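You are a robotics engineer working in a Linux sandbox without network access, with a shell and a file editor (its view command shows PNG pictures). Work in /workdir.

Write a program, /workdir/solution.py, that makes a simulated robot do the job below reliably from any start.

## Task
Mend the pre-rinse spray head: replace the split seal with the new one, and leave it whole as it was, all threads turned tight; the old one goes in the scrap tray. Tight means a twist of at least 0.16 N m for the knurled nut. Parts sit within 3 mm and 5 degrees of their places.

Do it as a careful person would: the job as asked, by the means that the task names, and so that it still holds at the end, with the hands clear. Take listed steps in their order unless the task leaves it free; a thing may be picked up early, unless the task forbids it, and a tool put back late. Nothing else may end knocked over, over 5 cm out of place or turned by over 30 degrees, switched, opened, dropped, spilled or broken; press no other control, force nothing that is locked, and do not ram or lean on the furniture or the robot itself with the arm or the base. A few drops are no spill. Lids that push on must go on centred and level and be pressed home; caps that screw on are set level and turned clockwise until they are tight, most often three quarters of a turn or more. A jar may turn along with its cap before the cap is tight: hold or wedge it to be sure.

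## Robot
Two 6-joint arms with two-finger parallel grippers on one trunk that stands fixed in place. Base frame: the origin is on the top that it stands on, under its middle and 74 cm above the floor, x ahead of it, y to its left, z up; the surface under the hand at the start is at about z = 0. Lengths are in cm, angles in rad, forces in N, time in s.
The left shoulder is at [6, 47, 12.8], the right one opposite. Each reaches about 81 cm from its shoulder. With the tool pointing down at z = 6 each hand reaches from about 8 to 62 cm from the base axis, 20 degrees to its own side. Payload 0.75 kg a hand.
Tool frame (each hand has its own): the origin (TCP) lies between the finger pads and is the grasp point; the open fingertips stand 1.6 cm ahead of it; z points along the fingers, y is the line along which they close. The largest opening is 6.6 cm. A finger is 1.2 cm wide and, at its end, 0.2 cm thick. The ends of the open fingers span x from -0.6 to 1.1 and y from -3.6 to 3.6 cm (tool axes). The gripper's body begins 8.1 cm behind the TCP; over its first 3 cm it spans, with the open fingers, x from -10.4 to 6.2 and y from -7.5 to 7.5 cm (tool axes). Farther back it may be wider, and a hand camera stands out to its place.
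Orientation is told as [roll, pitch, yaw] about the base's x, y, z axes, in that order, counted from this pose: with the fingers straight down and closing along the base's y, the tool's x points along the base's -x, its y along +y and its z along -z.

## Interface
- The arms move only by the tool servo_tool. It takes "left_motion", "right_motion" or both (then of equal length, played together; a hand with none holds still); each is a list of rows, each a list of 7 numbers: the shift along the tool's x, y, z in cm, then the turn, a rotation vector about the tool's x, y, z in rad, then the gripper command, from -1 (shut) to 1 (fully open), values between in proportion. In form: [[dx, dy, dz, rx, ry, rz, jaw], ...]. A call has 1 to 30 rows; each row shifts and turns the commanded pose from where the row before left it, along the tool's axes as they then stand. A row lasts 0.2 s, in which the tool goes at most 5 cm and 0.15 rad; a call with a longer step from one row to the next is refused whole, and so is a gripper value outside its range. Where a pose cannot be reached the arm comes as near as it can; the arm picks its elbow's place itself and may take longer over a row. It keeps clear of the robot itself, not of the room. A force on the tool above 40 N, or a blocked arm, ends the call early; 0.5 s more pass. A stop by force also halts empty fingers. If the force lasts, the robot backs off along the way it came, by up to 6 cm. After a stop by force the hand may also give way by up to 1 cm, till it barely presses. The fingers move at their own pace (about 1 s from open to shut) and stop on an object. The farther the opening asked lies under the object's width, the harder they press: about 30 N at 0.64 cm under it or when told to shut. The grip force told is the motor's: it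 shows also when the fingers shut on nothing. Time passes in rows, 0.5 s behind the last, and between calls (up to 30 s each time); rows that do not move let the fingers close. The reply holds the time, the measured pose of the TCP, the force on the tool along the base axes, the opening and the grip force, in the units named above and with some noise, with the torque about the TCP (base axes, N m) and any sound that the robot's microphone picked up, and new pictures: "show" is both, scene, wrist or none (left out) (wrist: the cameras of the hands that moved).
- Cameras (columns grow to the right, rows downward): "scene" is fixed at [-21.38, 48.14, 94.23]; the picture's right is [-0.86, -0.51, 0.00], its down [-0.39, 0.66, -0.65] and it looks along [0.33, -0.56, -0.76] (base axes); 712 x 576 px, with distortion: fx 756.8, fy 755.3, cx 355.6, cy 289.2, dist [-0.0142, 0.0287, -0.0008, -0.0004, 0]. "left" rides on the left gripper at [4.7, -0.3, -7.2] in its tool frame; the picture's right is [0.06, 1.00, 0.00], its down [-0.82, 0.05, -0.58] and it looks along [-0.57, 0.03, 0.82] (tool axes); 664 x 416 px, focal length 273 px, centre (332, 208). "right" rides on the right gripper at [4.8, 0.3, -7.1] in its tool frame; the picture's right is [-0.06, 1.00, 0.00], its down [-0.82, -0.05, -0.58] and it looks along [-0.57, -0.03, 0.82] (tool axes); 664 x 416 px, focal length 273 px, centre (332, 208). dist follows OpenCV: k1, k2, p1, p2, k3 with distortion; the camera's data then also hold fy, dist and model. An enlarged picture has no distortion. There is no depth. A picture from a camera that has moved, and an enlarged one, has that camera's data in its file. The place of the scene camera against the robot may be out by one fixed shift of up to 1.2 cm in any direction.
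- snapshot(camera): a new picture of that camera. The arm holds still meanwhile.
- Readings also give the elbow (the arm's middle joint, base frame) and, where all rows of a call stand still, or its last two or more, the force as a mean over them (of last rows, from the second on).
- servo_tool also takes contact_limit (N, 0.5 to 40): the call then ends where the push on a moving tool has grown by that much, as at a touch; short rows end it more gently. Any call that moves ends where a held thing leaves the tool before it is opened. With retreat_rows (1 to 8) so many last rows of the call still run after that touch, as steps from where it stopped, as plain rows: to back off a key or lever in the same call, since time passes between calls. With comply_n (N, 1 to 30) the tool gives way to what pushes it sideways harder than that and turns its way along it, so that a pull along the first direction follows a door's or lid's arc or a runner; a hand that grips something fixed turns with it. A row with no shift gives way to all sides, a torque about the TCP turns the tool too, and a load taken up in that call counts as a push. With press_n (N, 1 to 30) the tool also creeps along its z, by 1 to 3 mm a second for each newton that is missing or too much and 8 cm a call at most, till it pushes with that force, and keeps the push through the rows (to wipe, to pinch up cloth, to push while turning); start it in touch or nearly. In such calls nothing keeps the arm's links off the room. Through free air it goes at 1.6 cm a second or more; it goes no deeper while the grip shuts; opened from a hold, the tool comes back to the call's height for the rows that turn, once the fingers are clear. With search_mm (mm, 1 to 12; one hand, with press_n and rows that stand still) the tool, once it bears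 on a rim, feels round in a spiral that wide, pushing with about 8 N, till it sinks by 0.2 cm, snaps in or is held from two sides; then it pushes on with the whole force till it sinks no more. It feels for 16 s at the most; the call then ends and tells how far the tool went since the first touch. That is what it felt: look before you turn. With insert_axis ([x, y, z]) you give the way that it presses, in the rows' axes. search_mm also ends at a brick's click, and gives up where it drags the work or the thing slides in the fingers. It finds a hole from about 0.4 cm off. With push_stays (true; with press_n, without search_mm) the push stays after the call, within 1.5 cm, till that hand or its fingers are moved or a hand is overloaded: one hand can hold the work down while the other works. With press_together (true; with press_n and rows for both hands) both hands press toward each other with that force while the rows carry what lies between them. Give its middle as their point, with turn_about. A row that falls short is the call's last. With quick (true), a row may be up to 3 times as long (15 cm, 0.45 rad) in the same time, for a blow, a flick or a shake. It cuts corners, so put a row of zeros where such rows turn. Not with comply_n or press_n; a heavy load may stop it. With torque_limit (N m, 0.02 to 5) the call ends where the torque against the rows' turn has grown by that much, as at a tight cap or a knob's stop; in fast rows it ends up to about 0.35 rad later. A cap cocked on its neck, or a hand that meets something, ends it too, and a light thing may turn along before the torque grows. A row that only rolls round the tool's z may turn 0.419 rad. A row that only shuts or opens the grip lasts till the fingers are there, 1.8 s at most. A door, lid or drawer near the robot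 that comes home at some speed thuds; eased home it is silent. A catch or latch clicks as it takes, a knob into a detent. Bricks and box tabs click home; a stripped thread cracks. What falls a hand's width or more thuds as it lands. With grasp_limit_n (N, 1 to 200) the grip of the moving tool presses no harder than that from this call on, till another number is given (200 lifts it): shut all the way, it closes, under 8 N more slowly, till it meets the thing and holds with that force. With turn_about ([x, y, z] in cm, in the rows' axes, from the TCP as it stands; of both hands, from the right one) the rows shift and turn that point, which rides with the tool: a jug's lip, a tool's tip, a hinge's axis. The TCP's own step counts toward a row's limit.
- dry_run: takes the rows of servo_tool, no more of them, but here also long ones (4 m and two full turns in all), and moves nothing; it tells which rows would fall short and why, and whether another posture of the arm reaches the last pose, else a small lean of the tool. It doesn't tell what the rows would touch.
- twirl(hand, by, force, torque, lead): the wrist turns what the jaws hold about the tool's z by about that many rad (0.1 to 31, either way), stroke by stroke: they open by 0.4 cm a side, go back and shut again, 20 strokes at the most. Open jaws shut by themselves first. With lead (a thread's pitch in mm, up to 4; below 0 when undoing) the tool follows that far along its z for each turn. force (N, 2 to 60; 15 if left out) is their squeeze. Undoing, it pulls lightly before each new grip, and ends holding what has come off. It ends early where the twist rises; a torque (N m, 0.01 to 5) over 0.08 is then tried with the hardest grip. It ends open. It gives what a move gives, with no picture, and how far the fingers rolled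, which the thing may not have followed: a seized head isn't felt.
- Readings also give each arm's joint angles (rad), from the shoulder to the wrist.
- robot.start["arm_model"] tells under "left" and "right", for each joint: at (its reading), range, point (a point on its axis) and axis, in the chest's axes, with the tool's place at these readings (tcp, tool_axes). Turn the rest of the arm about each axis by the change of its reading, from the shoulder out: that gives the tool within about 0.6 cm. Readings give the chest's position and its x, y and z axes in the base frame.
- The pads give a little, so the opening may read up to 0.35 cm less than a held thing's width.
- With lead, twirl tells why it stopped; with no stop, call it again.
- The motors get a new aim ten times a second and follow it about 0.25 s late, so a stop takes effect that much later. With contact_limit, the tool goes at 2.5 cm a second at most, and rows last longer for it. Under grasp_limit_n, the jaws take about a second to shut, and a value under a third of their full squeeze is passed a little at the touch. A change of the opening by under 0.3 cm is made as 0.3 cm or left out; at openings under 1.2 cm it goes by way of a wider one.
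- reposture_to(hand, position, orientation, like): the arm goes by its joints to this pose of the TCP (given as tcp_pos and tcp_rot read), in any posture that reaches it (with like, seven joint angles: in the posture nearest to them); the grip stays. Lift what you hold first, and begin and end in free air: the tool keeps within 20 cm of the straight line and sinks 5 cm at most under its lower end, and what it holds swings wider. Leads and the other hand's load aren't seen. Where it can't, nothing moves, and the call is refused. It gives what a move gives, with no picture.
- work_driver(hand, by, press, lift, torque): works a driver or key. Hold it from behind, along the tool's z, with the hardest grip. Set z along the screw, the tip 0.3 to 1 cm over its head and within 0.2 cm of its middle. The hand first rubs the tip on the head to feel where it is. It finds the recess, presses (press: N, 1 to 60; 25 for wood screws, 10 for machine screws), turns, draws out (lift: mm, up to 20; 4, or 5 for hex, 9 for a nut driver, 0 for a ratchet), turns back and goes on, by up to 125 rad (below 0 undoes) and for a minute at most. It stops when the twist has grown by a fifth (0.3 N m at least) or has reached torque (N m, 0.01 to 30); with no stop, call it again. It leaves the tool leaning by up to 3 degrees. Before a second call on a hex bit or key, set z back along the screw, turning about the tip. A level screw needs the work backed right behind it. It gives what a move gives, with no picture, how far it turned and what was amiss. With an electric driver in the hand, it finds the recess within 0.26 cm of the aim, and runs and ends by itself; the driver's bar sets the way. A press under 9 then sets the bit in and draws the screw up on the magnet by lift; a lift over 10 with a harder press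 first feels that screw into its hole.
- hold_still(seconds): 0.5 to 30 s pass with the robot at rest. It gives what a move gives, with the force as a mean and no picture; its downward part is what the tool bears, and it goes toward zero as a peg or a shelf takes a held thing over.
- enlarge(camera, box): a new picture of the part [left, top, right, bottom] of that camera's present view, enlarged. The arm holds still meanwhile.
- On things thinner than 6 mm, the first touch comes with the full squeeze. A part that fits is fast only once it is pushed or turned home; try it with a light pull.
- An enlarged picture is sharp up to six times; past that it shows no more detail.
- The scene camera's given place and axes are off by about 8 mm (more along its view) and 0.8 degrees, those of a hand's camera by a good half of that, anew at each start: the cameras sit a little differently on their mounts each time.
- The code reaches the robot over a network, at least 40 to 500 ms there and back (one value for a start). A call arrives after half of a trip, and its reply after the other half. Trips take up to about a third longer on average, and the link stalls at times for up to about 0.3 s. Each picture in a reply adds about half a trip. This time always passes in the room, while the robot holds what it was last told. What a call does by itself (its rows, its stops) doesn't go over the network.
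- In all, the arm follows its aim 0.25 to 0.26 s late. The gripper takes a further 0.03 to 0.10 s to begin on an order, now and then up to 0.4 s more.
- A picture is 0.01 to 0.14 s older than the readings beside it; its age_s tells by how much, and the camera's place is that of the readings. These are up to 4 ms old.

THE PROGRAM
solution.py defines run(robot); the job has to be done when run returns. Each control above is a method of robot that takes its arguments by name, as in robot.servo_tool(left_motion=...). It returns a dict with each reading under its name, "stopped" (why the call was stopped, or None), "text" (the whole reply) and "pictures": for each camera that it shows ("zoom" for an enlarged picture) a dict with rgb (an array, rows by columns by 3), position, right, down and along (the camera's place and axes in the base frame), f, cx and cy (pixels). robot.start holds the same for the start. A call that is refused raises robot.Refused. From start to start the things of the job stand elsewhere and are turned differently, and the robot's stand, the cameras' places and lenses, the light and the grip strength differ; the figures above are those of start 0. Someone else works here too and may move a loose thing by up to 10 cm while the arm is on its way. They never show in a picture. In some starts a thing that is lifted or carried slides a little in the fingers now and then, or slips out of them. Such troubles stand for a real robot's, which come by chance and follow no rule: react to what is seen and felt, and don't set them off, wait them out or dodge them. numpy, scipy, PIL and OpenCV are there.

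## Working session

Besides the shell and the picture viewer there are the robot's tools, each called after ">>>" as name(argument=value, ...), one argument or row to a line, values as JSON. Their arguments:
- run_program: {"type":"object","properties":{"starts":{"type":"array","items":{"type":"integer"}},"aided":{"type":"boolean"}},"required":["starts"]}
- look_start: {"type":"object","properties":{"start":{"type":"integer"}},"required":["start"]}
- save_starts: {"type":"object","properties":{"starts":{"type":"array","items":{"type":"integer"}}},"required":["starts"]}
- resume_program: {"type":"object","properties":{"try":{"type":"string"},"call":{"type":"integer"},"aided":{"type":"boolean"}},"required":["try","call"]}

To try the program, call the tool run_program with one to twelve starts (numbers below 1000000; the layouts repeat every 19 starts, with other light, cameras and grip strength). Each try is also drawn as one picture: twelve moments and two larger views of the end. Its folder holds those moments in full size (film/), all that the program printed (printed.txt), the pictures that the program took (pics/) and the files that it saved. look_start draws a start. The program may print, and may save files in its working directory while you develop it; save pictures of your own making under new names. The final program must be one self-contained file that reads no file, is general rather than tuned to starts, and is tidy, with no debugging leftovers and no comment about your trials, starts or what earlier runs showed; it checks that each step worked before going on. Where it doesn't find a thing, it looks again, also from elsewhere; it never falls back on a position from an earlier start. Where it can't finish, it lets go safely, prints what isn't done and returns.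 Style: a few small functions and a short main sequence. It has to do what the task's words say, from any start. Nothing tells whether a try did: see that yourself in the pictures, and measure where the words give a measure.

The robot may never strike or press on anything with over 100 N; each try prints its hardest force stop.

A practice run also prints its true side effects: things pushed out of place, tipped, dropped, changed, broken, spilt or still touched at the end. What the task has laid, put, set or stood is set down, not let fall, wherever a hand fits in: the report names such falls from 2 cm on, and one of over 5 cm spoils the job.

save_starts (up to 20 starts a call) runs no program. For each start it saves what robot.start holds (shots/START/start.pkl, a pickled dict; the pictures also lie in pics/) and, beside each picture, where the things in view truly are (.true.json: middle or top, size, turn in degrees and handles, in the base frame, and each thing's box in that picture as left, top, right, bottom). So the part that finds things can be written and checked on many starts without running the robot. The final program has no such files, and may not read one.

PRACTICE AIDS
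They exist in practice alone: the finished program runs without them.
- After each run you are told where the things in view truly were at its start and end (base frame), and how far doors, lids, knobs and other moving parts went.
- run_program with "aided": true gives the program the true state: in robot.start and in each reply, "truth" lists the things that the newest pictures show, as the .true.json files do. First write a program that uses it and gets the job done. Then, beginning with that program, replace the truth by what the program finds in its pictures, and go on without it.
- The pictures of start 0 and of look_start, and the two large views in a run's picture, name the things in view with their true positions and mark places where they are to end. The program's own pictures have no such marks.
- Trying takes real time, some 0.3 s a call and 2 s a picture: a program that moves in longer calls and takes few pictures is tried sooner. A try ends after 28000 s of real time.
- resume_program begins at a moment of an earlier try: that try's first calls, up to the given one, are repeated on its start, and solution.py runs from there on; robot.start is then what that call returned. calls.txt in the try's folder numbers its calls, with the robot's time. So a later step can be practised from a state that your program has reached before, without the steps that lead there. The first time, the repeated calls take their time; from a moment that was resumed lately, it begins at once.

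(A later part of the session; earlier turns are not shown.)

```bash
cd /workdir; dev/pr 18 420| head -75 | sed 's/ T \[[^]]*\]//; s/stopped in row//'
```

```text
/workdir/runs/015_start18
  fix 0.8 err [ 0.17 -0.13  0.28 -1.09 -1.59  0.68] sd [0.01 0.02 0.03 0.55 0.33 0.14] tcp [ 0.07  0.   15.82 -2.46 -3.49 -0.72]
over t 234.4 pose [ 23.95 -26.95   3.46] F [0.4, -1.2, 2.6] w 2.35 32.6 None [('knurled nut', [23.9, -26.9, 1.5], -8.0, 2)]
   0.6 0.46999999999999975 [-5.4, -6.2, 0.2]
   0.3 0.41999999999999993 [-7.2, -7.9, 4.2]
   0 0.3599999999999999 [-10.7, -8.8, 14.9]
   -0.2 0.19999999999999973 [-9.3, -9.6, 21.5]
   -0.4 -0.3200000000000003 [-6.7, -7.3, 23.1]
down t 239.9 pose [ 24.12 -26.88   2.24] F [-7.7, -6.0, 23.1] w 2.35 32.5 None [('knurled nut', [24.0, -26.8, 1.1], -12.0, 0)]
open t 243.5 pose [ 24.11 -26.84   2.24] F [1.7, 1.4, 1.0] w 3.64 0.0 None [('knurled nut', [24.0, -26.8, 1.1], -12.0, 0)]
up t 249.3 pose [ 23.87 -27.    10.34] F [-0.1, 2.0, -8.1] w 6.6 0.1 None [('knurled nut', [24.0, -26.8, 1.1], -12.0, 0)]
  fix 1.0 err [ 0.18 -0.1   0.15 -1.06 -1.41  1.51] sd [0.01 0.01 0.02 0.29 0.26 0.09] tcp [ 0.32  0.04 12.35 -0.66  0.76  0.69]
[{'name': 'new seal', 'centre': [16.0, -20.8, 0.5], 'size': [3.6, 3.6, 0.9], 'yaw': 78.0, 'tilt': 0, 'foot_top_z': [0.0, 0.9]}, {'name': 'spray face', 'centre': [22.5, -13.0, 8.4], 'size': [4.7, 4.7, 1.0], 'yaw': -90.0, 'tilt': 0, 'foot_top_z': [7.9, 8.9]}, {'name': 'bumper ring', 'centre': [22.5, -13.0, 7.7], 'size': [5.8, 5.8, 3.4], 'yaw': -90.0, 'tilt': 0, 'foot_top_z': [6.0, 9.4]}, {'name': 'knurled nut', 'centre
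  fix 1.0 err [ 0.18 -0.07  0.13 -0.92 -1.2   1.7 ] sd [0.01 0.01 0.02 0.27 0.2  0.07] tcp [ 0.39 -0.02  9.14  0.01 -0.01  0.2 ]
grip t 266.0 pose [ 22.89 -12.97   9.36] F [-0.4, -0.4, 0.8] w 5.71 15.5 None [('bumper ring', [22.5, -13.0, 7.9], -90.0, 0)]
  lift t 267.0 pose [ 22.85 -12.95   9.39] F [0.6, -1.9, -6.2] w 5.71 15.2 None [('bumper ring', [22.5, -13.0, 7.9], -90.0, 0)]
  lift t 268.1 pose [ 22.81 -12.95   9.92] F [0.1, 1.1, -8.8] w 5.71 15.3 None [('bumper ring', [22.5, -13.0, 8.5], -90.0, 0)]
  lift t 269.6 pose [ 22.8  -12.94  11.18] F [0.6, 0.3, -7.4] w 5.71 15.8 None [('bumper ring', [22.5, -12.9, 9.7], -90.0, 0)]
  lift t 270.7 pose [ 22.81 -13.05  12.11] F [0.2, -0.2, -7.0] w 5.71 16.1 None [('bumper ring', [22.5, -13.1, 10.7], -91.0, 1)]
  lift t 272.3 pose [ 22.73 -13.01  14.15] F [1.2, 1.3, -7.3] w 5.71 16.4 None [('bumper ring', [22.4, -13.1, 12.7], -91.0, 0)]
held t 274.1 pose [ 22.79 -13.    16.04] F [-0.7, 2.3, -6.7] w 5.71 15.9 None [('bumper ring', [22.5, -13.1, 14.6], -91.0, 0)]
over t 279.5 pose [ 32.93 -24.     3.95] F [0.5, 1.4, 5.3] w 5.71 16.0 None [('bumper ring', [32.4, -24.0, 2.4], -90.0, 0)]
   0.6 0.41999999999999993 [-8.7, -6.0, -0.7]
   0.3 0.31999999999999984 [-8.1, -6.0, 1.1]
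   0 0.22999999999999998 [-10.0, -5.9, 4.3]
   -0.2 0.08000000000000007 [-11.1, -9.8, 11.4]
   -0.4 0.0 [-13.5, -9.6, 15.5]
down t 284.8 pose [ 33.07 -23.95   3.05] F [-11.4, -8.9, 14.4] w 5.75 17.3 None [('bumper ring', [32.5, -24.0, 1.7], -89.0, 0)]
open t 288.3 pose [ 33.1  -23.98   3.06] F [1.1, 1.3, -1.4] w 6.6 0.0 None [('bumper ring', [32.5, -24.0, 1.7], -89.0, 0)]
up t 293.6 pose [ 33.08 -23.95  11.25] F [1.7, 1.8, -5.9] w 6.6 0.0 None [('bumper ring', [32.5, -24.0, 1.7], -89.0, 0)]
  fix 1.0 err [ 0.18 -0.11  0.16 -0.92 -1.41  1.47] sd [0.01 0.01 0.02 0.3  0.27 0.09] tcp [ 0.28 -0.03 12.55 -0.66  0.07 -0.32]
[{'name': 'new seal', 'centre': [16.0, -20.8, 0.5], 'size': [3.6, 3.6, 0.9], 'yaw': 78.0, 'tilt': 0, 'foot_top_z': [0.0, 0.9]}, {'name': 'spray face', 'centre': [22.5, -13.0, 8.4], 'size': [4.7, 4.7, 1.0], 'yaw': -90.0, 'tilt': 0, 'foot_top_z': [7.9, 8.9]}, {'name': 'bumper ring', 'centre': [32.5, -24.0, 1.7], 'size': [5.8, 5.8, 3.4], 'yaw': -89.0, 'tilt': 0, 'foot_top_z': [0.0, 3.4]}, {'name': 'knurled nut', 'centre
  fix 1.0 err [ 0.17 -0.08  0.13 -0.98 -1.23  1.71] sd [0.01 0.01 0.02 0.28 0.2  0.08] tcp [ 0.29  0.03  9.44 -0.22  0.42  0.37]
grip t 307.4 pose [ 22.79 -12.93   9.41] F [-0.4, -2.2, 4.0] w 4.62 12.4 None [('spray face', [22.5, -12.9, 8.4], -90.0, 0)]
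  lift t 308.9 pose [ 22.7  -13.03   9.69] F [3.6, 5.7, -4.7] w 4.62 12.9 None [('spray face', [22.4, -13.0, 8.7], -90.0, 0)]
  lift t 310.1 pose [ 22.72 -13.08  10.31] F [0.0, 2.6, -9.2] w 4.62 12.4 None [('spray face', [22.5, -13.1, 9.3], -90.0, 1)]
  lift t 311.4 pose [ 22.81 -13.05  11.64] F [-0.2, 1.8, -6.6] w 4.62 13.2 None [('spray face', [22.5, -13.1, 10.6], -91.0, 0)]
  lift t 312.6 pose [ 22.78 -13.03  12.66] F [-0.1, 1.2, -8.1] w 4.62 12.6 None [('spray face', [22.5, -13.1, 11.6], -91.0, 0)]
  lift t 314.1 pose [ 22.87 -13.01  14.57] F [0.5, 0.9, -7.3] w 4.62 12.5 None [('spray face', [22.6, -13.1, 13.5], -91.0, 0)]
held t 315.9 pose [ 22.84 -12.94  16.13] F [2.4, 3.3, -3.7] w 4.62 12.1 None [('spray face', [22.6, -13.0, 15.1], -91.0, 1)]
over t 321.9 pose [ 32.96 -33.89   2.44] F [-3.7, -2.9, 1.7] w 4.62 12.9 None [('spray face', [32.5, -33.9, 1.3], -90.0, 1)]
   0.6 0.5599999999999998 [-6.6, -1.1, 1.1]
   0.3 0.22999999999999998 [-8.2, -2.9, 1.5]
   0 0.08000000000000007 [-11.1, -5.4, 5.6]
   -0.2 0.07000000000000006 [-14.1, -4.6, 13.9]
   -0.4 0.06000000000000005 [-18.0, -8.7, 21.9]
down t 328.0 pose [ 33.07 -33.94   1.79] F [-18.1, -7.7, 22.4] w 4.62 15.7 None [('spray face', [32.6, -34.0, 0.7], -89.0, 2)]
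open t 330.0 pose [ 33.13 -34.37   1.85] F [3.9, 0.6, 4.7] w 5.54 0.0 None [('spray face', [32.6, -34.0, 0.5], -89.0, 0)]
up t 335.4 pose [ 33.18 -33.94   9.73] F [2.1, 0.3, -7.2] w 6.6 0.1 None [('spray face', [32.6, -34.0, 0.5], -89.0, 0)]
  fix 1.0 err [ 0.18 -0.09  0.14 -1.05 -1.48  1.46] sd [0.01 0.01 0.02 0.29 0.26 0.08] tcp [ 0.27 -0.11 12.56 -0.79 -0.18 -0.33]
[{'name': 'new seal', 'centre': [16.0, -20.8, 0.5], 'size': [3.6, 3.6, 0.9], 'yaw': 78.0, 'tilt': 0, 'foot_top_z': [0.0, 0.9]}, {'name': 'spray face', 'centre': [32.6, -34.0, 0.5], 'size': [4.7, 4.7, 1.0], 'yaw': -89.0, 'tilt': 0, 'foot_top_z': [0.0, 1.0]}, {'name': 'bumper ring', 'centre': [32.5, -24.0, 1.7], 'size': [5.8, 5.8, 3.4], 'yaw': -89.0, 'tilt': 0, 'foot_top_z': [0.0, 3.4]}, {'name': 'knurled nut', 'centre
  fix 1.0 err [ 0.14 -0.07  0.14 -0.93 -1.22  1.78] sd [0.01 0.01 0.02 0.28 0.2  0.08] tcp [0.25 0.05 8.62 0.06 0.38 0.45]
grip t 351.4 pose [ 22.75 -12.93   8.63] F [-2.7, -7.9, 2.1] w 3.57 5.1 None [('split seal', [22.5, -12.9, 7.5], -90.0, 0)]
  lift t 352.7 pose [ 22.68 -12.95   8.66] F [1.4, 0.1, -6.2] w 3.57 5.3 None [('split seal', [22.5, -12.9, 7.5], -91.0, 1)]
  lift t 354.1 pose [ 22.75 -12.91   9.55] F [-1.1, 0.9, -7.5] w 3.57 5.7 None [('split seal', [22.6, -12.9, 8.4], -91.0, 1)]
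  lift t 355.5 pose [ 22.95 -12.96  10.78] F [0.0, 0.9, -7.1] w 3.57 5.3 None [('split seal', [22.8, -13.0, 9.6], -91.0, 1)]
  lift t 357.6 pose [ 22.78 -13.01  11.73] F [1.5, 3.3, -7.8] w 3.37 6.9 None [('split seal', [22.6, -13.0, 10.4], -91.0, 0)]
  lift t 359.9 pose [ 22.74 -12.89  13.83] F [-1.8, -3.1, -1.5] w 1.33 0.0  5 (right hand): the held thing left the tool; the commanded pose is now the measured one [('split seal', [22.5, -13.0, 7.5], -105.0, 0)]
held t 362.6 pose [ 22.87 -12.96  15.91] F [0.2, 1.0, -7.2] w 0.0 15.4 None [('split seal', [22.5, -13.0, 7.5], -105.0, 0)]
over t 367.6 pose [ 21.93 -35.79   2.75] F [0.8, -1.6, 6.3] w 0.0 15.3 None [('split seal', [22.5, -13.0, 7.5], -105.0, 0)]
   0.6 0.3999999999999999 [-7.3, -3.7, 1.4]
   0.3 0.27 [-7.2, -4.3, 2.1]
   0 0.0 [-6.8, -4.0, 1.3]
   -0.2 -0.020000000000000018 [-14.2, -9.4, 17.6]
   -0.4 -0.010000000000000009 [-2.1, -0.1, 7.7]
down t 373.5 pose [ 22.02 -35.98   1.75] F [-1.3, -0.4, 4.3] w 0.0 15.6 None [('split seal', [22.5, -13.0, 7.5], -105.0, 0)]
open t 376.0 pose [ 22.07 -37.58   1.95] F [2.1, -6.7, 9.3] w 4.45 0.0 None [('split seal', [22.5, -13.0, 7.5], -105.0, 0)]
up t 381.3 pose [ 21.71 -36.03   9.65] F [2.9, -0.2, -7.4] w 6.6 0.1 None [('split seal', [22.5, -13.0, 7.5], -105.0, 0)]
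  fix 1.0 err [ 0.21 -0.13  0.16 -0.95 -1.36  1.46] sd [0.01 0.01 0.02 0.28 0.25 0.08] tcp [ 0.29 -0.09 12.58 -0.64  0.34 -0.04]
```

```bash
cd /workdir; ls; ls dev; cat dev/core.py; cat dev/util.py
```

```text
dev
pics
runs
shots
solution.py
start0
b1.py
b2.py
b3.py
c1.py
core.py
fit0.py
geo.py
handeye.pkl
lag.py
lib0.py
plot.py
pr
sheet.py
sheet0.png
sheet1.png
sheet2.png
sheet3.png
t.png
tile.py
util.py
import cv2
import numpy as np
from scipy.ndimage import map_coordinates
from scipy.spatial.transform import Rotation

TIP = 1.6
DOWN = np.diag([-1.0, 1.0, -1.0])
UP = np.array([0.0, 0.0, 1.0])
SLACK = np.array([0.0017, 0.013, 0.003, 0, 0, 0])


def frame(position=(0, 0, 0), axes=np.eye(3)):
    pose = np.eye(4)
    pose[:3, :3], pose[:3, 3] = axes, position
    return pose


def turn(vector):
    return Rotation.from_rotvec(vector).as_matrix()


def apply(pose, points):
    return np.asarray(points) @ pose[:3, :3].T + pose[:3, 3]


def gap(start, end):
    return np.r_[end[:3, 3] - start[:3, 3], Rotation.from_matrix(end[:3, :3] @ start[:3, :3].T).as_rotvec()]


def shifted(pose, step):
    step = np.r_[step, 0, 0, 0]
    return frame(pose[:3, 3] + step[:3], turn(step[3:6]) @ pose[:3, :3])


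inv = np.linalg.inv


# ---------------------------------------------------------------- outlines
def line(start, end, outward, count):
    start, end = np.array(start, float), np.array(end, float)
    points = np.linspace(start, end, count)
    return np.hstack([points, np.tile(end - start, (count, 1)), np.tile(outward, (count, 1))])


def circle(radius, z, count=48):
    angle = np.arange(count) * 2 * np.pi / count
    radial = np.c_[np.cos(angle), np.sin(angle), 0 * angle]
    return np.hstack([radial * radius + UP * z, np.cross(UP, radial), radial])


def barrel(eye, radius, low, high, count=48, sides=0):
    rim = circle(radius, 0, count)
    facing = rim[:, 6:] @ eye > radius
    rim[:, 2] = np.where(facing == (eye[2] > (low + high) / 2), low, high)
    edges = [rim]
    distance = np.hypot(*eye[:2])
    for sign in (-1, 1) if sides and distance > radius else ():
        angle = np.arctan2(eye[1], eye[0]) + sign * np.arccos(radius / distance)
        radial = np.array([np.cos(angle), np.sin(angle), 0])
        edges.append(line(radial * radius + UP * low, radial * radius + UP * high, radial, sides + 2)[1:-1])
    return np.vstack(edges)


def behind(eye, points, pose, radius, low, high):
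    """Which points a cylinder at the pose hides from the eye."""
    eye, points = apply(inv(pose), eye), apply(inv(pose), points)
    share = (np.linspace(low, high, 7)[:, None] - points[:, 2]) / (eye[2] - points[:, 2] + 1e-9)
    crossing = points[:, :2] + share[..., None] * (eye[:2] - points[:, :2])
    return ((np.linalg.norm(crossing, axis=2) < radius) & (share > 0.01)).any(axis=0)


HANDLE = frame((0, 0, 2.638), turn([0, np.pi / 2, 0]))


def fixture_outline(eye):
    plate = []
    for normal, half, length in (((1, 0, 0), 4.5, 6.6), ((-1, 0, 0), 4.5, 6.6), ((0, 1, 0), 7, 4.1), ((0, -1, 0), 7, 4.1)):
        middle = np.multiply(normal, half) + UP * (0 if eye @ normal > half else 0.638)
        along = np.cross(UP, normal) * length
        plate.append(line(middle - along, middle + along, normal, int(4 * length)))
    plate = np.vstack(plate)
    plate = plate[(plate[:, 0] < 0) | (np.abs(plate[:, 1]) > 2.2)]
    grip = barrel(apply(inv(HANDLE), eye), 1.385, 5.21, 14.84, 16, 16)
    grip = (grip.reshape(-1, 3, 3) @ HANDLE[:3, :3].T).reshape(-1, 9) + np.r_[HANDLE[:3, 3], np.zeros(6)]
    grip = grip[np.abs(grip[:, 7]) > 0.5]
    return [(colour, edges[~behind(eye, edges[:, :3], np.eye(4), 3.1, 5.5, 9.6)]) for colour, edges in (("dark", plate), ("blue", grip))]


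def finger_outline(width):
    near, far = np.array([0.792, width / 2, TIP]), np.array([-0.173, width / 2, TIP])
    inner, outer = np.array([-0.353, 0.1, -1]), np.array([0.208, 0.417, -1])
    back = near + [0, 0.2, 0]
    one = np.vstack([line(far + [0.15, 0, 0], near - [0.15, 0, 0], (0, -1, 0), 8),
                     line(far + 0.2 * inner, far + 3 * inner, (-1, -1, 0), 14),
                     line(back + 0.2 * outer, back + 2.2 * outer, (1, 0, 0), 12)])
    return [("dark", np.vstack([one, one * np.tile([1, -1, 1], 3)]))]


# ---------------------------------------------------------------- pictures
class Picture:
    def __init__(self, data):
        self.rgb = data["rgb"]
        image = cv2.GaussianBlur(self.rgb.astype(np.float32), (0, 0), 0.7)
        red, green, blue = cv2.split(image)
        self.grey = image.mean(axis=2)
        self.maps = {"dark": -np.log(self.grey + 8), "blue": (blue - red) / 110,
                     "brass": (red - blue) / 130, "red": (red - green) / 130}
        self.focal = np.array([data["f"], data.get("fy", data["f"])])
        self.centre = np.array([data["cx"], data["cy"]]) - 0.5
        axes = Rotation.from_matrix(np.c_[data["right"], data["down"], data["along"]]).as_matrix()
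        self.pose = frame(data["position"], axes)
        self.free = np.zeros(self.grey.shape, np.uint8)
        self.free[4:-4, 4:-4] = 1

    def project(self, points):
        local = apply(inv(self.pose), points)
        return local[..., :2] / np.maximum(local[..., 2:], 0.1) * self.focal + self.centre

    def read(self, layer, pixels, order=1):
        return map_coordinates(layer, [pixels[..., 1], pixels[..., 0]], order=order, mode="nearest")

    def blank(self, points, margin=5):
        hull = cv2.convexHull(np.clip(self.project(points), -5000, 5000).astype(np.int32))
        cv2.fillConvexPoly(self.free, hull, 0)
        cv2.polylines(self.free, [hull], True, 0, 2 * margin)

    def trace(self, pose, edges):
        """Pixels and outward unit normals of model edges."""
        pixels, along, out = (self.project(apply(pose, edges[:, :3] + step))
                              for step in (0, 0.002 * edges[:, 3:6], 0.01 * edges[:, 6:]))
        normal = (along - pixels)[:, ::-1] * [1, -1]
        normal /= np.linalg.norm(normal, axis=1, keepdims=True) + 1e-12
        return pixels, normal * np.sign(((out - pixels) * normal).sum(axis=1, keepdims=True))

    def find_edges(self, colour, pixels, normal, reach):
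        steps = np.arange(-reach - 1, reach + 1.1, 0.5)
        scan = pixels[:, None] + steps[:, None] * normal[:, None]
        across = normal[:, None, ::-1] * [1, -1]
        layer = self.maps["dark" if colour == "any" else colour]
        profile = np.mean([self.read(layer, scan + side * across) for side in (-1.5, 0, 1.5)], axis=0)
        drop, steps = profile[:, :-4] - profile[:, 4:], steps[2:-2]
        if colour == "any":
            drop = np.abs(drop)
        drop *= self.read(self.free, scan[:, 2:-2], 0)
        best = np.argmax(drop * np.exp(-0.5 * (steps / reach) ** 2), axis=1).clip(1, len(steps) - 2)
        before, peak, after = (drop[np.arange(len(best)), best + k] for k in (-1, 0, 1))
        offset = steps[best] + np.clip(0.25 * (before - after) / np.minimum(before - 2 * peak + after, -1e-6), -0.5, 0.5)
        return offset, peak > 0.06


def fit(picture, outline, guess, spread, reaches=(16, 10, 6, 4, 3, 3)):
    pose, weight = guess, 1 / np.repeat(spread, [2, 1, 2, 1])
    for reach in reaches:
        sets = [(colour, edges) for colour, edges in outline(apply(inv(pose), picture.pose[:3, 3])) if len(edges)]
        edges = np.vstack([edges for _, edges in sets])
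        pixels, normal = picture.trace(pose, edges)
        cuts = np.cumsum([len(edges) for _, edges in sets])[:-1]
        found = [picture.find_edges(colour, p, n, reach)
                 for (colour, _), p, n in zip(sets, np.split(pixels, cuts), np.split(normal, cuts))]
        offset, strong = map(np.concatenate, zip(*found))
        visible = picture.read(picture.free, pixels, 0) > 0
        slope = np.array([((picture.project(apply(shifted(pose, step), edges[:, :3])) - pixels) * normal).sum(axis=1)
                          for step in 1e-4 * np.eye(6)]).T / 1e-4
        step, prior = np.zeros(6), gap(pose, guess)
        for scale in np.geomspace(reach, max(0.4, reach / 8), 6):
            trust = (strong & visible) / (1 + ((offset - slope @ step) / scale) ** 2) / max(0.7, scale) ** 2
            info = slope.T @ (trust[:, None] * slope) + np.diag(weight ** 2)
            step = np.linalg.solve(info, slope.T @ (trust * offset) + weight ** 2 * prior)
        pose = shifted(pose, step)
    good = strong & visible & (np.abs(offset - slope @ step) < 1.2)
    picture.debug = getattr(picture, "debug", []) + [(pixels, visible, good)]
    return pose, good.sum() / max(visible.sum(), 0.4 * len(good)), np.sqrt(np.diag(inv(info)))


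# ---------------------------------------------------------------- arms
class Arm:
    def __init__(self, robot, side):
        self.robot, self.side = robot, side
        self.model = robot.start["arm_model"][side]
        self.error, self.slack, self.jaw = np.zeros(6), np.zeros(6), 1.0
        self.note(robot.start)
        self.aim = self.read
        self.mount = inv(self.read) @ Picture(robot.start["pictures"][side]).pose

    def note(self, reply):
        self.reply = reply
        axes = Rotation.from_euler("xyz", reply[self.side + "_tcp_rot"]).as_matrix() @ DOWN
        self.read = frame(reply[self.side + "_tcp_pos"], axes)
        self.width = reply[self.side + "_grip_width"]

    @property
    def pose(self):
        return shifted(self.read, self.error)

    def jacobian(self):
        link, joints = np.eye(4), []
        for axis, point, rest, angle in zip(self.model["axis"], self.model["point"], self.model["at"],
                                            self.reply[self.side + "_joint angles"]):
            if any(axis):
                joints.append((link[:3, :3] @ axis, apply(link, point)))
                link = link @ frame(point, turn(np.multiply(axis, angle - rest))) @ frame(np.negative(point))
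        tcp = apply(link, self.model["tcp"])
        return np.array([np.r_[np.cross(axis, tcp - point), axis] for axis, point in joints]).T

    def send(self, step, pace=3.0, rest=0, **options):
        """Shift and turn the commanded pose by a step given in base axes."""
        count = int(np.ceil(max(np.linalg.norm(step[:3]) / pace, np.linalg.norm(step[3:]) / 0.12, 1e-6)))
        before, rows = self.read, []
        for _ in range(count):
            axes = self.aim[:3, :3].T
            rows.append([*(axes @ step[:3] / count), *(axes @ step[3:] / count), self.jaw])
            self.aim = shifted(self.aim, step / count)
        rows = np.array(rows + [[0, 0, 0, 0, 0, 0, self.jaw]] * rest).tolist()
        for first in range(0, len(rows), 30):
            self.note(self.robot.servo_tool(**{self.side + "_motion": rows[first:first + 30]}, **options))
            if self.reply["stopped"]:
                self.aim = self.read
                break
        asked, moved = np.linalg.solve(self.jacobian(), np.c_[step, gap(before, self.read)]).T
        self.slack = np.clip(self.slack + asked - moved, -SLACK, SLACK)
        self.slack = np.where((np.abs(moved) > 0.003) & (asked * moved > 0), np.sign(moved) * SLACK, self.slack)

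    def move(self, target, wrist=True, **options):
        """One move to a true pose, with the slack of each joint taken up."""
        jacobian, wanted = self.jacobian(), gap(self.pose, target)
        joints = np.linalg.solve(jacobian, wanted)
        if not wrist:
            joints = np.r_[np.linalg.solve(jacobian[:3, :3], wanted[:3]), 0, 0, 0]
        effect = np.abs(joints) * np.linalg.norm(jacobian[:3], axis=0)
        take_up = (np.sign(joints) * SLACK - self.slack) * np.clip(effect / [0.03, 0.1, 0.03, 1, 1, 1] - 1, 0, 1)
        self.send((wanted if wrist else jacobian @ joints) + jacobian @ take_up, **options)

    def settle(self, target, within=0.05, height=0.15, lean=0.02, tries=10):
        for n in range(tries):
            miss = np.abs(gap(self.pose, target))
            if np.hypot(*miss[:2]) < within and miss[2] < height and miss[3:].max() < lean:
                return n
            self.move(target, wrist=miss[3:].max() > lean or miss[:3].max() > 0.8)
        return -1

    def roll(self, angle, pace=0.3, **options):
        count = int(np.ceil(abs(angle) / pace))
        rows = [[0, 0, 0, 0, 0, float(angle / count), self.jaw]] * count
        before = self.read
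        self.note(self.robot.servo_tool(**{self.side + "_motion": rows}, **options))
        rolled = gap(before, self.read)[3:] @ before[:3, 2]
        self.aim = self.aim @ frame(axes=turn(UP * (rolled if self.reply["stopped"] else angle)))
        return rolled

    def open_to(self, width, **options):
        self.jaw = float(np.clip(width / 3.3 - 1, -1, 1))
        self.send(np.zeros(6), rest=1, **options)

    def look(self, hide_fingers=True):
        self.send(np.zeros(6), show="wrist")
        picture = Picture(self.reply["pictures"][self.side])
        picture.pose = self.pose @ self.mount
        for side in (-1, 1) if hide_fingers else ():
            corners = [(x, side * (self.width / 2 + y), TIP - s) for s, xs, ys in
                       ((0, (-0.2, 0.8), (0, 0.2)), (3, (-1.25, 1.45), (0.3, 1.5)), (6.5, (-3.7, 2.7), (0.6, 3))) for x in xs for y in ys]
            picture.blank(apply(self.pose, corners), 3)
        return picture

    def calibrate(self):
        picture = self.look(hide_fingers=False)
        picture.pose = self.mount
        tool, match, _ = fit(picture, lambda eye: finger_outline(self.width), np.eye(4), (0.5, 0.5, 0.004, 0.008), (30, 24, 16, 10, 6, 4, 3, 3))
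        if match > 0.6:
            self.mount = inv(tool) @ self.mount
        return match

import pickle
np.set_printoptions(precision=3,suppress=True,linewidth=200)
def thing(r,name):
    for t in r.get('truth') or []:
        if t['name']==name: return t
def deg(v): return np.r_[v[:3],np.degrees(v[3:])].round(2)
def tool_at(p,yaw=0): return frame(p,turn(UP*yaw)@DOWN)
def fixlook(a,H,spread=(2,2,.08,.08),reaches=(30,24,16,10,6,4,3,3),held=None):
    pic=a.look()
    if held is not None: pic.blank(apply(a.pose,held))
    pose,match,sd=fit(pic,fixture_outline,H,spread,reaches)
    true=H@inv(pose)@a.pose
    a.error=gap(a.read,true);pic.pose=a.pose@a.mount
    print('  fix',round(match,2),'err',deg(a.error),'sd',deg(sd),'tcp',deg(gap(tool_at(H[:3,3]),a.pose)))
    return pic
def rep(a,tag,names=()):
    r=a.reply;h=a.side
    print(tag,'t',r['clock'],'pose',a.pose[:3,3].round(2),'F',r[h+'_force'],'T',r[h+'_wrist_torque'],'w',r[h+'_grip_width'],r[h+'_grasp_force'],r['stopped'],[(t['name'],t['centre'],t['yaw'],t['tilt']) for t in r.get('truth') or [] if t['name'] in names])
def extra(r): return [l for l in r['text'].split('\n') if not l.startswith(('left_','right_','chest','clock'))]
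class Resumed:
    """robot wrapper for resumed practice: fills in what robot.start lacks."""
    def __init__(s,robot,start):
        s._r=robot;s.Refused=robot.Refused
        st=dict(robot.start)
        z=[[0,0,0,0,0,0,1]]
        st['pictures']={c:robot.snapshot(camera=c)['pictures'][c] for c in('left','right','scene')}
        s.start=st
    def __getattr__(s,k): return getattr(s._r,k)
```

```bash
cd /workdir; ls -d */ | head -50; ls runs 2>/dev/null | tail; cat dev/pr; cat dev/tile.py; cat dev/geo.py; sed -n '/^def run/,$p' solution.py
```

```text
dev/
pics/
runs/
shots/
start0/
008_start14
009_start14
009_start8
010_start14
010_start18
011_start18
012_start18
013_start18
014_start18
015_start18
#!/bin/bash
# print the printed.txt of the newest run of a start
d=$(ls -d /workdir/runs/*_start$1 | tail -1); echo $d; cut -c1-${2:-220} $d/printed.txt
import sys,cv2,numpy as np,os
def tile(files,cols=2,out='/workdir/dev/t.png',scale=1.0):
    ims=[]
    for f in files:
        i=cv2.imread(f) if isinstance(f,str) else f
        if scale!=1: i=cv2.resize(i,None,fx=scale,fy=scale,interpolation=cv2.INTER_AREA)
        if isinstance(f,str): cv2.putText(i,os.path.basename(f),(5,15),0,0.5,(0,255,255),1)
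        ims.append(i)
    H=max(i.shape[0] for i in ims);W=max(i.shape[1] for i in ims)
    rows=-(-len(ims)//cols)
    o=np.zeros((rows*H,cols*W,3),np.uint8)
    for k,i in enumerate(ims): o[k//cols*H:k//cols*H+i.shape[0],k%cols*W:k%cols*W+i.shape[1]]=i
    cv2.imwrite(out,o)
if __name__=='__main__':
    tile(sys.argv[3:],int(sys.argv[1]),scale=float(sys.argv[2]))
import numpy as np, json, cv2
np.set_printoptions(precision=3,suppress=True,linewidth=160)
def load(f):
    p=json.load(open(f.replace('.png','.json')))
    p={k:(np.array(v) if isinstance(v,list) else v) for k,v in p.items()}
    p['rgb']=cv2.imread(f)[...,::-1].copy();return p
def ray(p,u,v): return p['right']*(u-p['cx'])/p['f']+p['down']*(v-p['cy'])/p['f']+p['along']
def onz(p,u,v,z):
    d=ray(p,u,v);return p['position']+d*(z-p['position'][2])/d[2]
def proj(p,X):
    d=np.asarray(X,float)-p['position'];z=d@p['along']
    return np.stack([d@p['right']/z*p['f']+p['cx'],d@p['down']/z*p['f']+p['cy']],-1)
def run(robot):
    robot=Resumed(robot,18)
    c=np.array([22.5,-13,0]);H=frame(c)
    a=Arm(robot,'right');h=a.side;a.jaw=-1
    a.mount=frame([4.776,0.091,-7.05],Rotation.from_matrix(np.array([[-0.059,0.998,-0.003],[-0.823,-0.05,-0.566],[-0.565,-0.032,0.824]]).T).as_matrix())
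    fixlook(a,H)
    def put(name,xy,z,w):
        N=[name]
        a.move(tool_at([*xy,16]));a.settle(tool_at([*xy,z+1]),.2,.3);a.look();rep(a,'over',N)
        for d in (.6,.3,0,-.2,-.4):
            a.move(tool_at([*xy,z+d]),wrist=False);print('  ',d,a.pose[2,3].round(2)-z,a.reply[h+'_force'])
        a.look();rep(a,'down',N);a.open_to(w);a.look();rep(a,'open',N)
        a.move(tool_at([*xy,z+3]));a.open_to(6.6);a.look();a.move(tool_at([*xy,z+8]));a.look();rep(a,'up',N);a.move(tool_at([*xy,17]))
    def take(name,tip,w,f):
        N=[name]
        a.move(tool_at(c+[0,0,17]));a.open_to(w);a.settle(tool_at(c+[.3,0,12.8]),.1,.3);fixlook(a,H,reaches=(10,6,4,3,3))
        robot.enlarge(camera=h,box=[190,0,490,188]);print(a.reply['truth'][:5])
        a.settle(tool_at(c+[.3,0,tip+1.6]),.08);fixlook(a,H,reaches=(10,6,4,3,3))
        a.open_to(0,grasp_limit_n=f);a.look();rep(a,'grip',N)
        for d in (.4,1,2,3,5):
            a.move(tool_at(c+[.3,0,tip+1.6+d]),pace=.5,show='wrist');rep(a,'  lift',N)
        a.settle(tool_at(c+[.3,0,16]),.2,.3);a.look();rep(a,'held',N)
    put('knurled nut',(24,-27),2.6,3.6)
    a.calibrate()
    take('bumper ring',7.5,6.6,15)
    put('bumper ring',(33,-24),3.1,6.6)
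    take('spray face',8.0,5.6,15)
    put('spray face',(33,-34),1.7,5.6)
    take('split seal',7.15,4.6,5)
    put('split seal',(22,-36),1.75,4.6)
    a.move(tool_at(c+[0,0,17]));a.settle(tool_at(c+[.3,0,12.8]),.1,.3);fixlook(a,H,reaches=(10,6,4,3,3));robot.enlarge(camera=h,box=[190,0,490,188])
    a.move(tool_at(c+[-7,0,13]));a.look();robot.enlarge(camera=h,box=[190,160,490,348])
    a.move(tool_at(c+[-7,0,20]));a.move(tool_at([20,-47,30]));robot.snapshot(camera='scene');robot.enlarge(camera='scene',box=[420,180,620,340])
```

```bash
cd /workdir; ls runs/015_start18 runs/015_start18/pics | grep -v json | tr '\n' ' '; dev/pr 18 200 | head -120
```

```text
runs/015_start18: calls.txt film film.png pics printed.txt solution.py  runs/015_start18/pics: 170_right.png 171_left.png 172_right.png 174_scene.png 175_right.png 179_right.png 185_right.png 188_right.png 191_right.png 193_right.png 195_right.png 201_right.png 202_zoom.png 208_right.png 210_right.png 211_right.png 213_right.png 214_right.png 215_right.png 216_right.png 218_right.png 222_right.png 229_right.png 231_right.png 234_right.png 236_right.png 243_right.png 244_zoom.png 247_right.png 249_right.png 250_right.png 251_right.png 252_right.png 253_right.png 255_right.png 257_right.png 261_right.png 267_right.png 270_right.png 273_right.png 275_right.png 282_right.png 283_zoom.png 288_right.png 290_right.png 291_right.png 292_right.png 293_right.png 294_right.png 295_right.png 298_right.png 302_right.png 308_right.png 310_right.png 313_right.png 315_right.png 322_right.png 323_zoom.png 325_right.png 326_zoom.png 329_scene.png 330_zoom.png /workdir/runs/015_start18
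  fix 0.8 err [ 0.17 -0.13  0.28 -1.09 -1.59  0.68] sd [0.01 0.02 0.03 0.55 0.33 0.14] tcp [ 0.07  0.   15.82 -2.46 -3.49 -0.72]
over t 234.4 pose [ 23.95 -26.95   3.46] F [0.4, -1.2, 2.6] T [0.05, 0.0, 0.0] w 2.35 32.6 None [('knurled nut', [23.9, -26.9, 1.5], -8.0, 2)]
   0.6 0.46999999999999975 [-5.4, -6.2, 0.2]
   0.3 0.41999999999999993 [-7.2, -7.9, 4.2]
   0 0.3599999999999999 [-10.7, -8.8, 14.9]
   -0.2 0.19999999999999973 [-9.3, -9.6, 21.5]
   -0.4 -0.3200000000000003 [-6.7, -7.3, 23.1]
down t 239.9 pose [ 24.12 -26.88   2.24] F [-7.7, -6.0, 23.1] T [-0.02, 0.22, 0.01] w 2.35 32.5 None [('knurled nut', [24.0, -26.8, 1.1], -12.0, 0)]
open t 243.5 pose [ 24.11 -26.84   2.24] F [1.7, 1.4, 1.0] T [-0.23, 0.18, 0.01] w 3.64 0.0 None [('knurled nut', [24.0, -26.8, 1.1], -12.0, 0)]
up t 249.3 pose [ 23.87 -27.    10.34] F [-0.1, 2.0, -8.1] T [0.24, -0.2, 0.01] w 6.6 0.1 None [('knurled nut', [24.0, -26.8, 1.1], -12.0, 0)]
  fix 1.0 err [ 0.18 -0.1   0.15 -1.06 -1.41  1.51] sd [0.01 0.01 0.02 0.29 0.26 0.09] tcp [ 0.32  0.04 12.35 -0.66  0.76  0.69]
[{'name': 'new seal', 'centre': [16.0, -20.8, 0.5], 'size': [3.6, 3.6, 0.9], 'yaw': 78.0, 'tilt': 0, 'foot_top_z': [0.0, 0.9]}, {'name': 'spray face', 'centre': [22.5, -13.0, 8.4], 'size': [4.7, 4.7, 
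  fix 1.0 err [ 0.18 -0.07  0.13 -0.92 -1.2   1.7 ] sd [0.01 0.01 0.02 0.27 0.2  0.07] tcp [ 0.39 -0.02  9.14  0.01 -0.01  0.2 ]
grip t 266.0 pose [ 22.89 -12.97   9.36] F [-0.4, -0.4, 0.8] T [0.2, -0.06, 0.02] w 5.71 15.5 None [('bumper ring', [22.5, -13.0, 7.9], -90.0, 0)]
  lift t 267.0 pose [ 22.85 -12.95   9.39] F [0.6, -1.9, -6.2] T [0.25, -0.1, -0.03] w 5.71 15.2 None [('bumper ring', [22.5, -13.0, 7.9], -90.0, 0)]
  lift t 268.1 pose [ 22.81 -12.95   9.92] F [0.1, 1.1, -8.8] T [0.21, -0.18, 0.0] w 5.71 15.3 None [('bumper ring', [22.5, -13.0, 8.5], -90.0, 0)]
  lift t 269.6 pose [ 22.8  -12.94  11.18] F [0.6, 0.3, -7.4] T [0.24, -0.19, 0.02] w 5.71 15.8 None [('bumper ring', [22.5, -12.9, 9.7], -90.0, 0)]
  lift t 270.7 pose [ 22.81 -13.05  12.11] F [0.2, -0.2, -7.0] T [0.25, -0.1, -0.01] w 5.71 16.1 None [('bumper ring', [22.5, -13.1, 10.7], -91.0, 1)]
  lift t 272.3 pose [ 22.73 -13.01  14.15] F [1.2, 1.3, -7.3] T [0.19, -0.16, 0.01] w 5.71 16.4 None [('bumper ring', [22.4, -13.1, 12.7], -91.0, 0)]
held t 274.1 pose [ 22.79 -13.    16.04] F [-0.7, 2.3, -6.7] T [0.22, -0.16, -0.01] w 5.71 15.9 None [('bumper ring', [22.5, -13.1, 14.6], -91.0, 0)]
over t 279.5 pose [ 32.93 -24.     3.95] F [0.5, 1.4, 5.3] T [-0.2, 0.19, 0.02] w 5.71 16.0 None [('bumper ring', [32.4, -24.0, 2.4], -90.0, 0)]
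   0.6 0.41999999999999993 [-8.7, -6.0, -0.7]
   0.3 0.31999999999999984 [-8.1, -6.0, 1.1]
   0 0.22999999999999998 [-10.0, -5.9, 4.3]
   -0.2 0.08000000000000007 [-11.1, -9.8, 11.4]
   -0.4 0.0 [-13.5, -9.6, 15.5]
down t 284.8 pose [ 33.07 -23.95   3.05] F [-11.4, -8.9, 14.4] T [0.17, -0.03, -0.04] w 5.75 17.3 None [('bumper ring', [32.5, -24.0, 1.7], -89.0, 0)]
open t 288.3 pose [ 33.1  -23.98   3.06] F [1.1, 1.3, -1.4] T [0.0, 0.07, 0.0] w 6.6 0.0 None [('bumper ring', [32.5, -24.0, 1.7], -89.0, 0)]
up t 293.6 pose [ 33.08 -23.95  11.25] F [1.7, 1.8, -5.9] T [0.15, -0.13, -0.03] w 6.6 0.0 None [('bumper ring', [32.5, -24.0, 1.7], -89.0, 0)]
  fix 1.0 err [ 0.18 -0.11  0.16 -0.92 -1.41  1.47] sd [0.01 0.01 0.02 0.3  0.27 0.09] tcp [ 0.28 -0.03 12.55 -0.66  0.07 -0.32]
[{'name': 'new seal', 'centre': [16.0, -20.8, 0.5], 'size': [3.6, 3.6, 0.9], 'yaw': 78.0, 'tilt': 0, 'foot_top_z': [0.0, 0.9]}, {'name': 'spray face', 'centre': [22.5, -13.0, 8.4], 'size': [4.7, 4.7, 
  fix 1.0 err [ 0.17 -0.08  0.13 -0.98 -1.23  1.71] sd [0.01 0.01 0.02 0.28 0.2  0.08] tcp [ 0.29  0.03  9.44 -0.22  0.42  0.37]
grip t 307.4 pose [ 22.79 -12.93   9.41] F [-0.4, -2.2, 4.0] T [0.25, -0.09, -0.02] w 4.62 12.4 None [('spray face', [22.5, -12.9, 8.4], -90.0, 0)]
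  lift t 308.9 pose [ 22.7  -13.03   9.69] F [3.6, 5.7, -4.7] T [0.25, -0.06, -0.01] w 4.62 12.9 None [('spray face', [22.4, -13.0, 8.7], -90.0, 0)]
  lift t 310.1 pose [ 22.72 -13.08  10.31] F [0.0, 2.6, -9.2] T [0.26, -0.17, -0.04] w 4.62 12.4 None [('spray face', [22.5, -13.1, 9.3], -90.0, 1)]
  lift t 311.4 pose [ 22.81 -13.05  11.64] F [-0.2, 1.8, -6.6] T [0.23, -0.17, 0.01] w 4.62 13.2 None [('spray face', [22.5, -13.1, 10.6], -91.0, 0)]
  lift t 312.6 pose [ 22.78 -13.03  12.66] F [-0.1, 1.2, -8.1] T [0.26, -0.09, 0.0] w 4.62 12.6 None [('spray face', [22.5, -13.1, 11.6], -91.0, 0)]
  lift t 314.1 pose [ 22.87 -13.01  14.57] F [0.5, 0.9, -7.3] T [0.25, -0.06, -0.04] w 4.62 12.5 None [('spray face', [22.6, -13.1, 13.5], -91.0, 0)]
held t 315.9 pose [ 22.84 -12.94  16.13] F [2.4, 3.3, -3.7] T [0.01, 0.05, 0.04] w 4.62 12.1 None [('spray face', [22.6, -13.0, 15.1], -91.0, 1)]
over t 321.9 pose [ 32.96 -33.89   2.44] F [-3.7, -2.9, 1.7] T [0.11, -0.16, -0.01] w 4.62 12.9 None [('spray face', [32.5, -33.9, 1.3], -90.0, 1)]
   0.6 0.5599999999999998 [-6.6, -1.1, 1.1]
   0.3 0.22999999999999998 [-8.2, -2.9, 1.5]
   0 0.08000000000000007 [-11.1, -5.4, 5.6]
   -0.2 0.07000000000000006 [-14.1, -4.6, 13.9]
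   -0.4 0.06000000000000005 [-18.0, -8.7, 21.9]
down t 328.0 pose [ 33.07 -33.94   1.79] F [-18.1, -7.7, 22.4] T [0.58, -0.09, 0.13] w 4.62 15.7 None [('spray face', [32.6, -34.0, 0.7], -89.0, 2)]
open t 330.0 pose [ 33.13 -34.37   1.85] F [3.9, 0.6, 4.7] T [-0.05, 0.28, 0.07] w 5.54 0.0 None [('spray face', [32.6, -34.0, 0.5], -89.0, 0)]
up t 335.4 pose [ 33.18 -33.94   9.73] F [2.1, 0.3, -7.2] T [0.17, -0.24, -0.01] w 6.6 0.1 None [('spray face', [32.6, -34.0, 0.5], -89.0, 0)]
  fix 1.0 err [ 0.18 -0.09  0.14 -1.05 -1.48  1.46] sd [0.01 0.01 0.02 0.29 0.26 0.08] tcp [ 0.27 -0.11 12.56 -0.79 -0.18 -0.33]
[{'name': 'new seal', 'centre': [16.0, -20.8, 0.5], 'size': [3.6, 3.6, 0.9], 'yaw': 78.0, 'tilt': 0, 'foot_top_z': [0.0, 0.9]}, {'name': 'spray face', 'centre': [32.6, -34.0, 0.5], 'size': [4.7, 4.7, 
  fix 1.0 err [ 0.14 -0.07  0.14 -0.93 -1.22  1.78] sd [0.01 0.01 0.02 0.28 0.2  0.08] tcp [0.25 0.05 8.62 0.06 0.38 0.45]
grip t 351.4 pose [ 22.75 -12.93   8.63] F [-2.7, -7.9, 2.1] T [0.26, -0.08, -0.05] w 3.57 5.1 None [('split seal', [22.5, -12.9, 7.5], -90.0, 0)]
  lift t 352.7 pose [ 22.68 -12.95   8.66] F [1.4, 0.1, -6.2] T [0.15, -0.03, 0.0] w 3.57 5.3 None [('split seal', [22.5, -12.9, 7.5], -91.0, 1)]
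  lift t 354.1 pose [ 22.75 -12.91   9.55] F [-1.1, 0.9, -7.5] T [0.27, -0.1, -0.04] w 3.57 5.7 None [('split seal', [22.6, -12.9, 8.4], -91.0, 1)]
  lift t 355.5 pose [ 22.95 -12.96  10.78] F [0.0, 0.9, -7.1] T [0.28, -0.07, 0.01] w 3.57 5.3 None [('split seal', [22.8, -13.0, 9.6], -91.0, 1)]
  lift t 357.6 pose [ 22.78 -13.01  11.73] F [1.5, 3.3, -7.8] T [0.21, -0.2, 0.01] w 3.37 6.9 None [('split seal', [22.6, -13.0, 10.4], -91.0, 0)]
  lift t 359.9 pose [ 22.74 -12.89  13.83] F [-1.8, -3.1, -1.5] T [0.24, -0.04, 0.02] w 1.33 0.0 stopped in row 5 (right hand): the held thing left the tool; the commanded pose is now the measured one
held t 362.6 pose [ 22.87 -12.96  15.91] F [0.2, 1.0, -7.2] T [0.21, -0.14, -0.03] w 0.0 15.4 None [('split seal', [22.5, -13.0, 7.5], -105.0, 0)]
over t 367.6 pose [ 21.93 -35.79   2.75] F [0.8, -1.6, 6.3] T [-0.08, 0.25, 0.01] w 0.0 15.3 None [('split seal', [22.5, -13.0, 7.5], -105.0, 0)]
   0.6 0.3999999999999999 [-7.3, -3.7, 1.4]
   0.3 0.27 [-7.2, -4.3, 2.1]
   0 0.0 [-6.8, -4.0, 1.3]
   -0.2 -0.020000000000000018 [-14.2, -9.4, 17.6]
   -0.4 -0.010000000000000009 [-2.1, -0.1, 7.7]
down t 373.5 pose [ 22.02 -35.98   1.75] F [-1.3, -0.4, 4.3] T [0.09, -0.22, 0.04] w 0.0 15.6 None [('split seal', [22.5, -13.0, 7.5], -105.0, 0)]
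open t 376.0 pose [ 22.07 -37.58   1.95] F [2.1, -6.7, 9.3] T [0.23, -0.01, -0.05] w 4.45 0.0 None [('split seal', [22.5, -13.0, 7.5], -105.0, 0)]
up t 381.3 pose [ 21.71 -36.03   9.65] F [2.9, -0.2, -7.4] T [0.21, -0.19, -0.01] w 6.6 0.1 None [('split seal', [22.5, -13.0, 7.5], -105.0, 0)]
  fix 1.0 err [ 0.21 -0.13  0.16 -0.95 -1.36  1.46] sd [0.01 0.01 0.02 0.28 0.25 0.08] tcp [ 0.29 -0.09 12.58 -0.64  0.34 -0.04]
```

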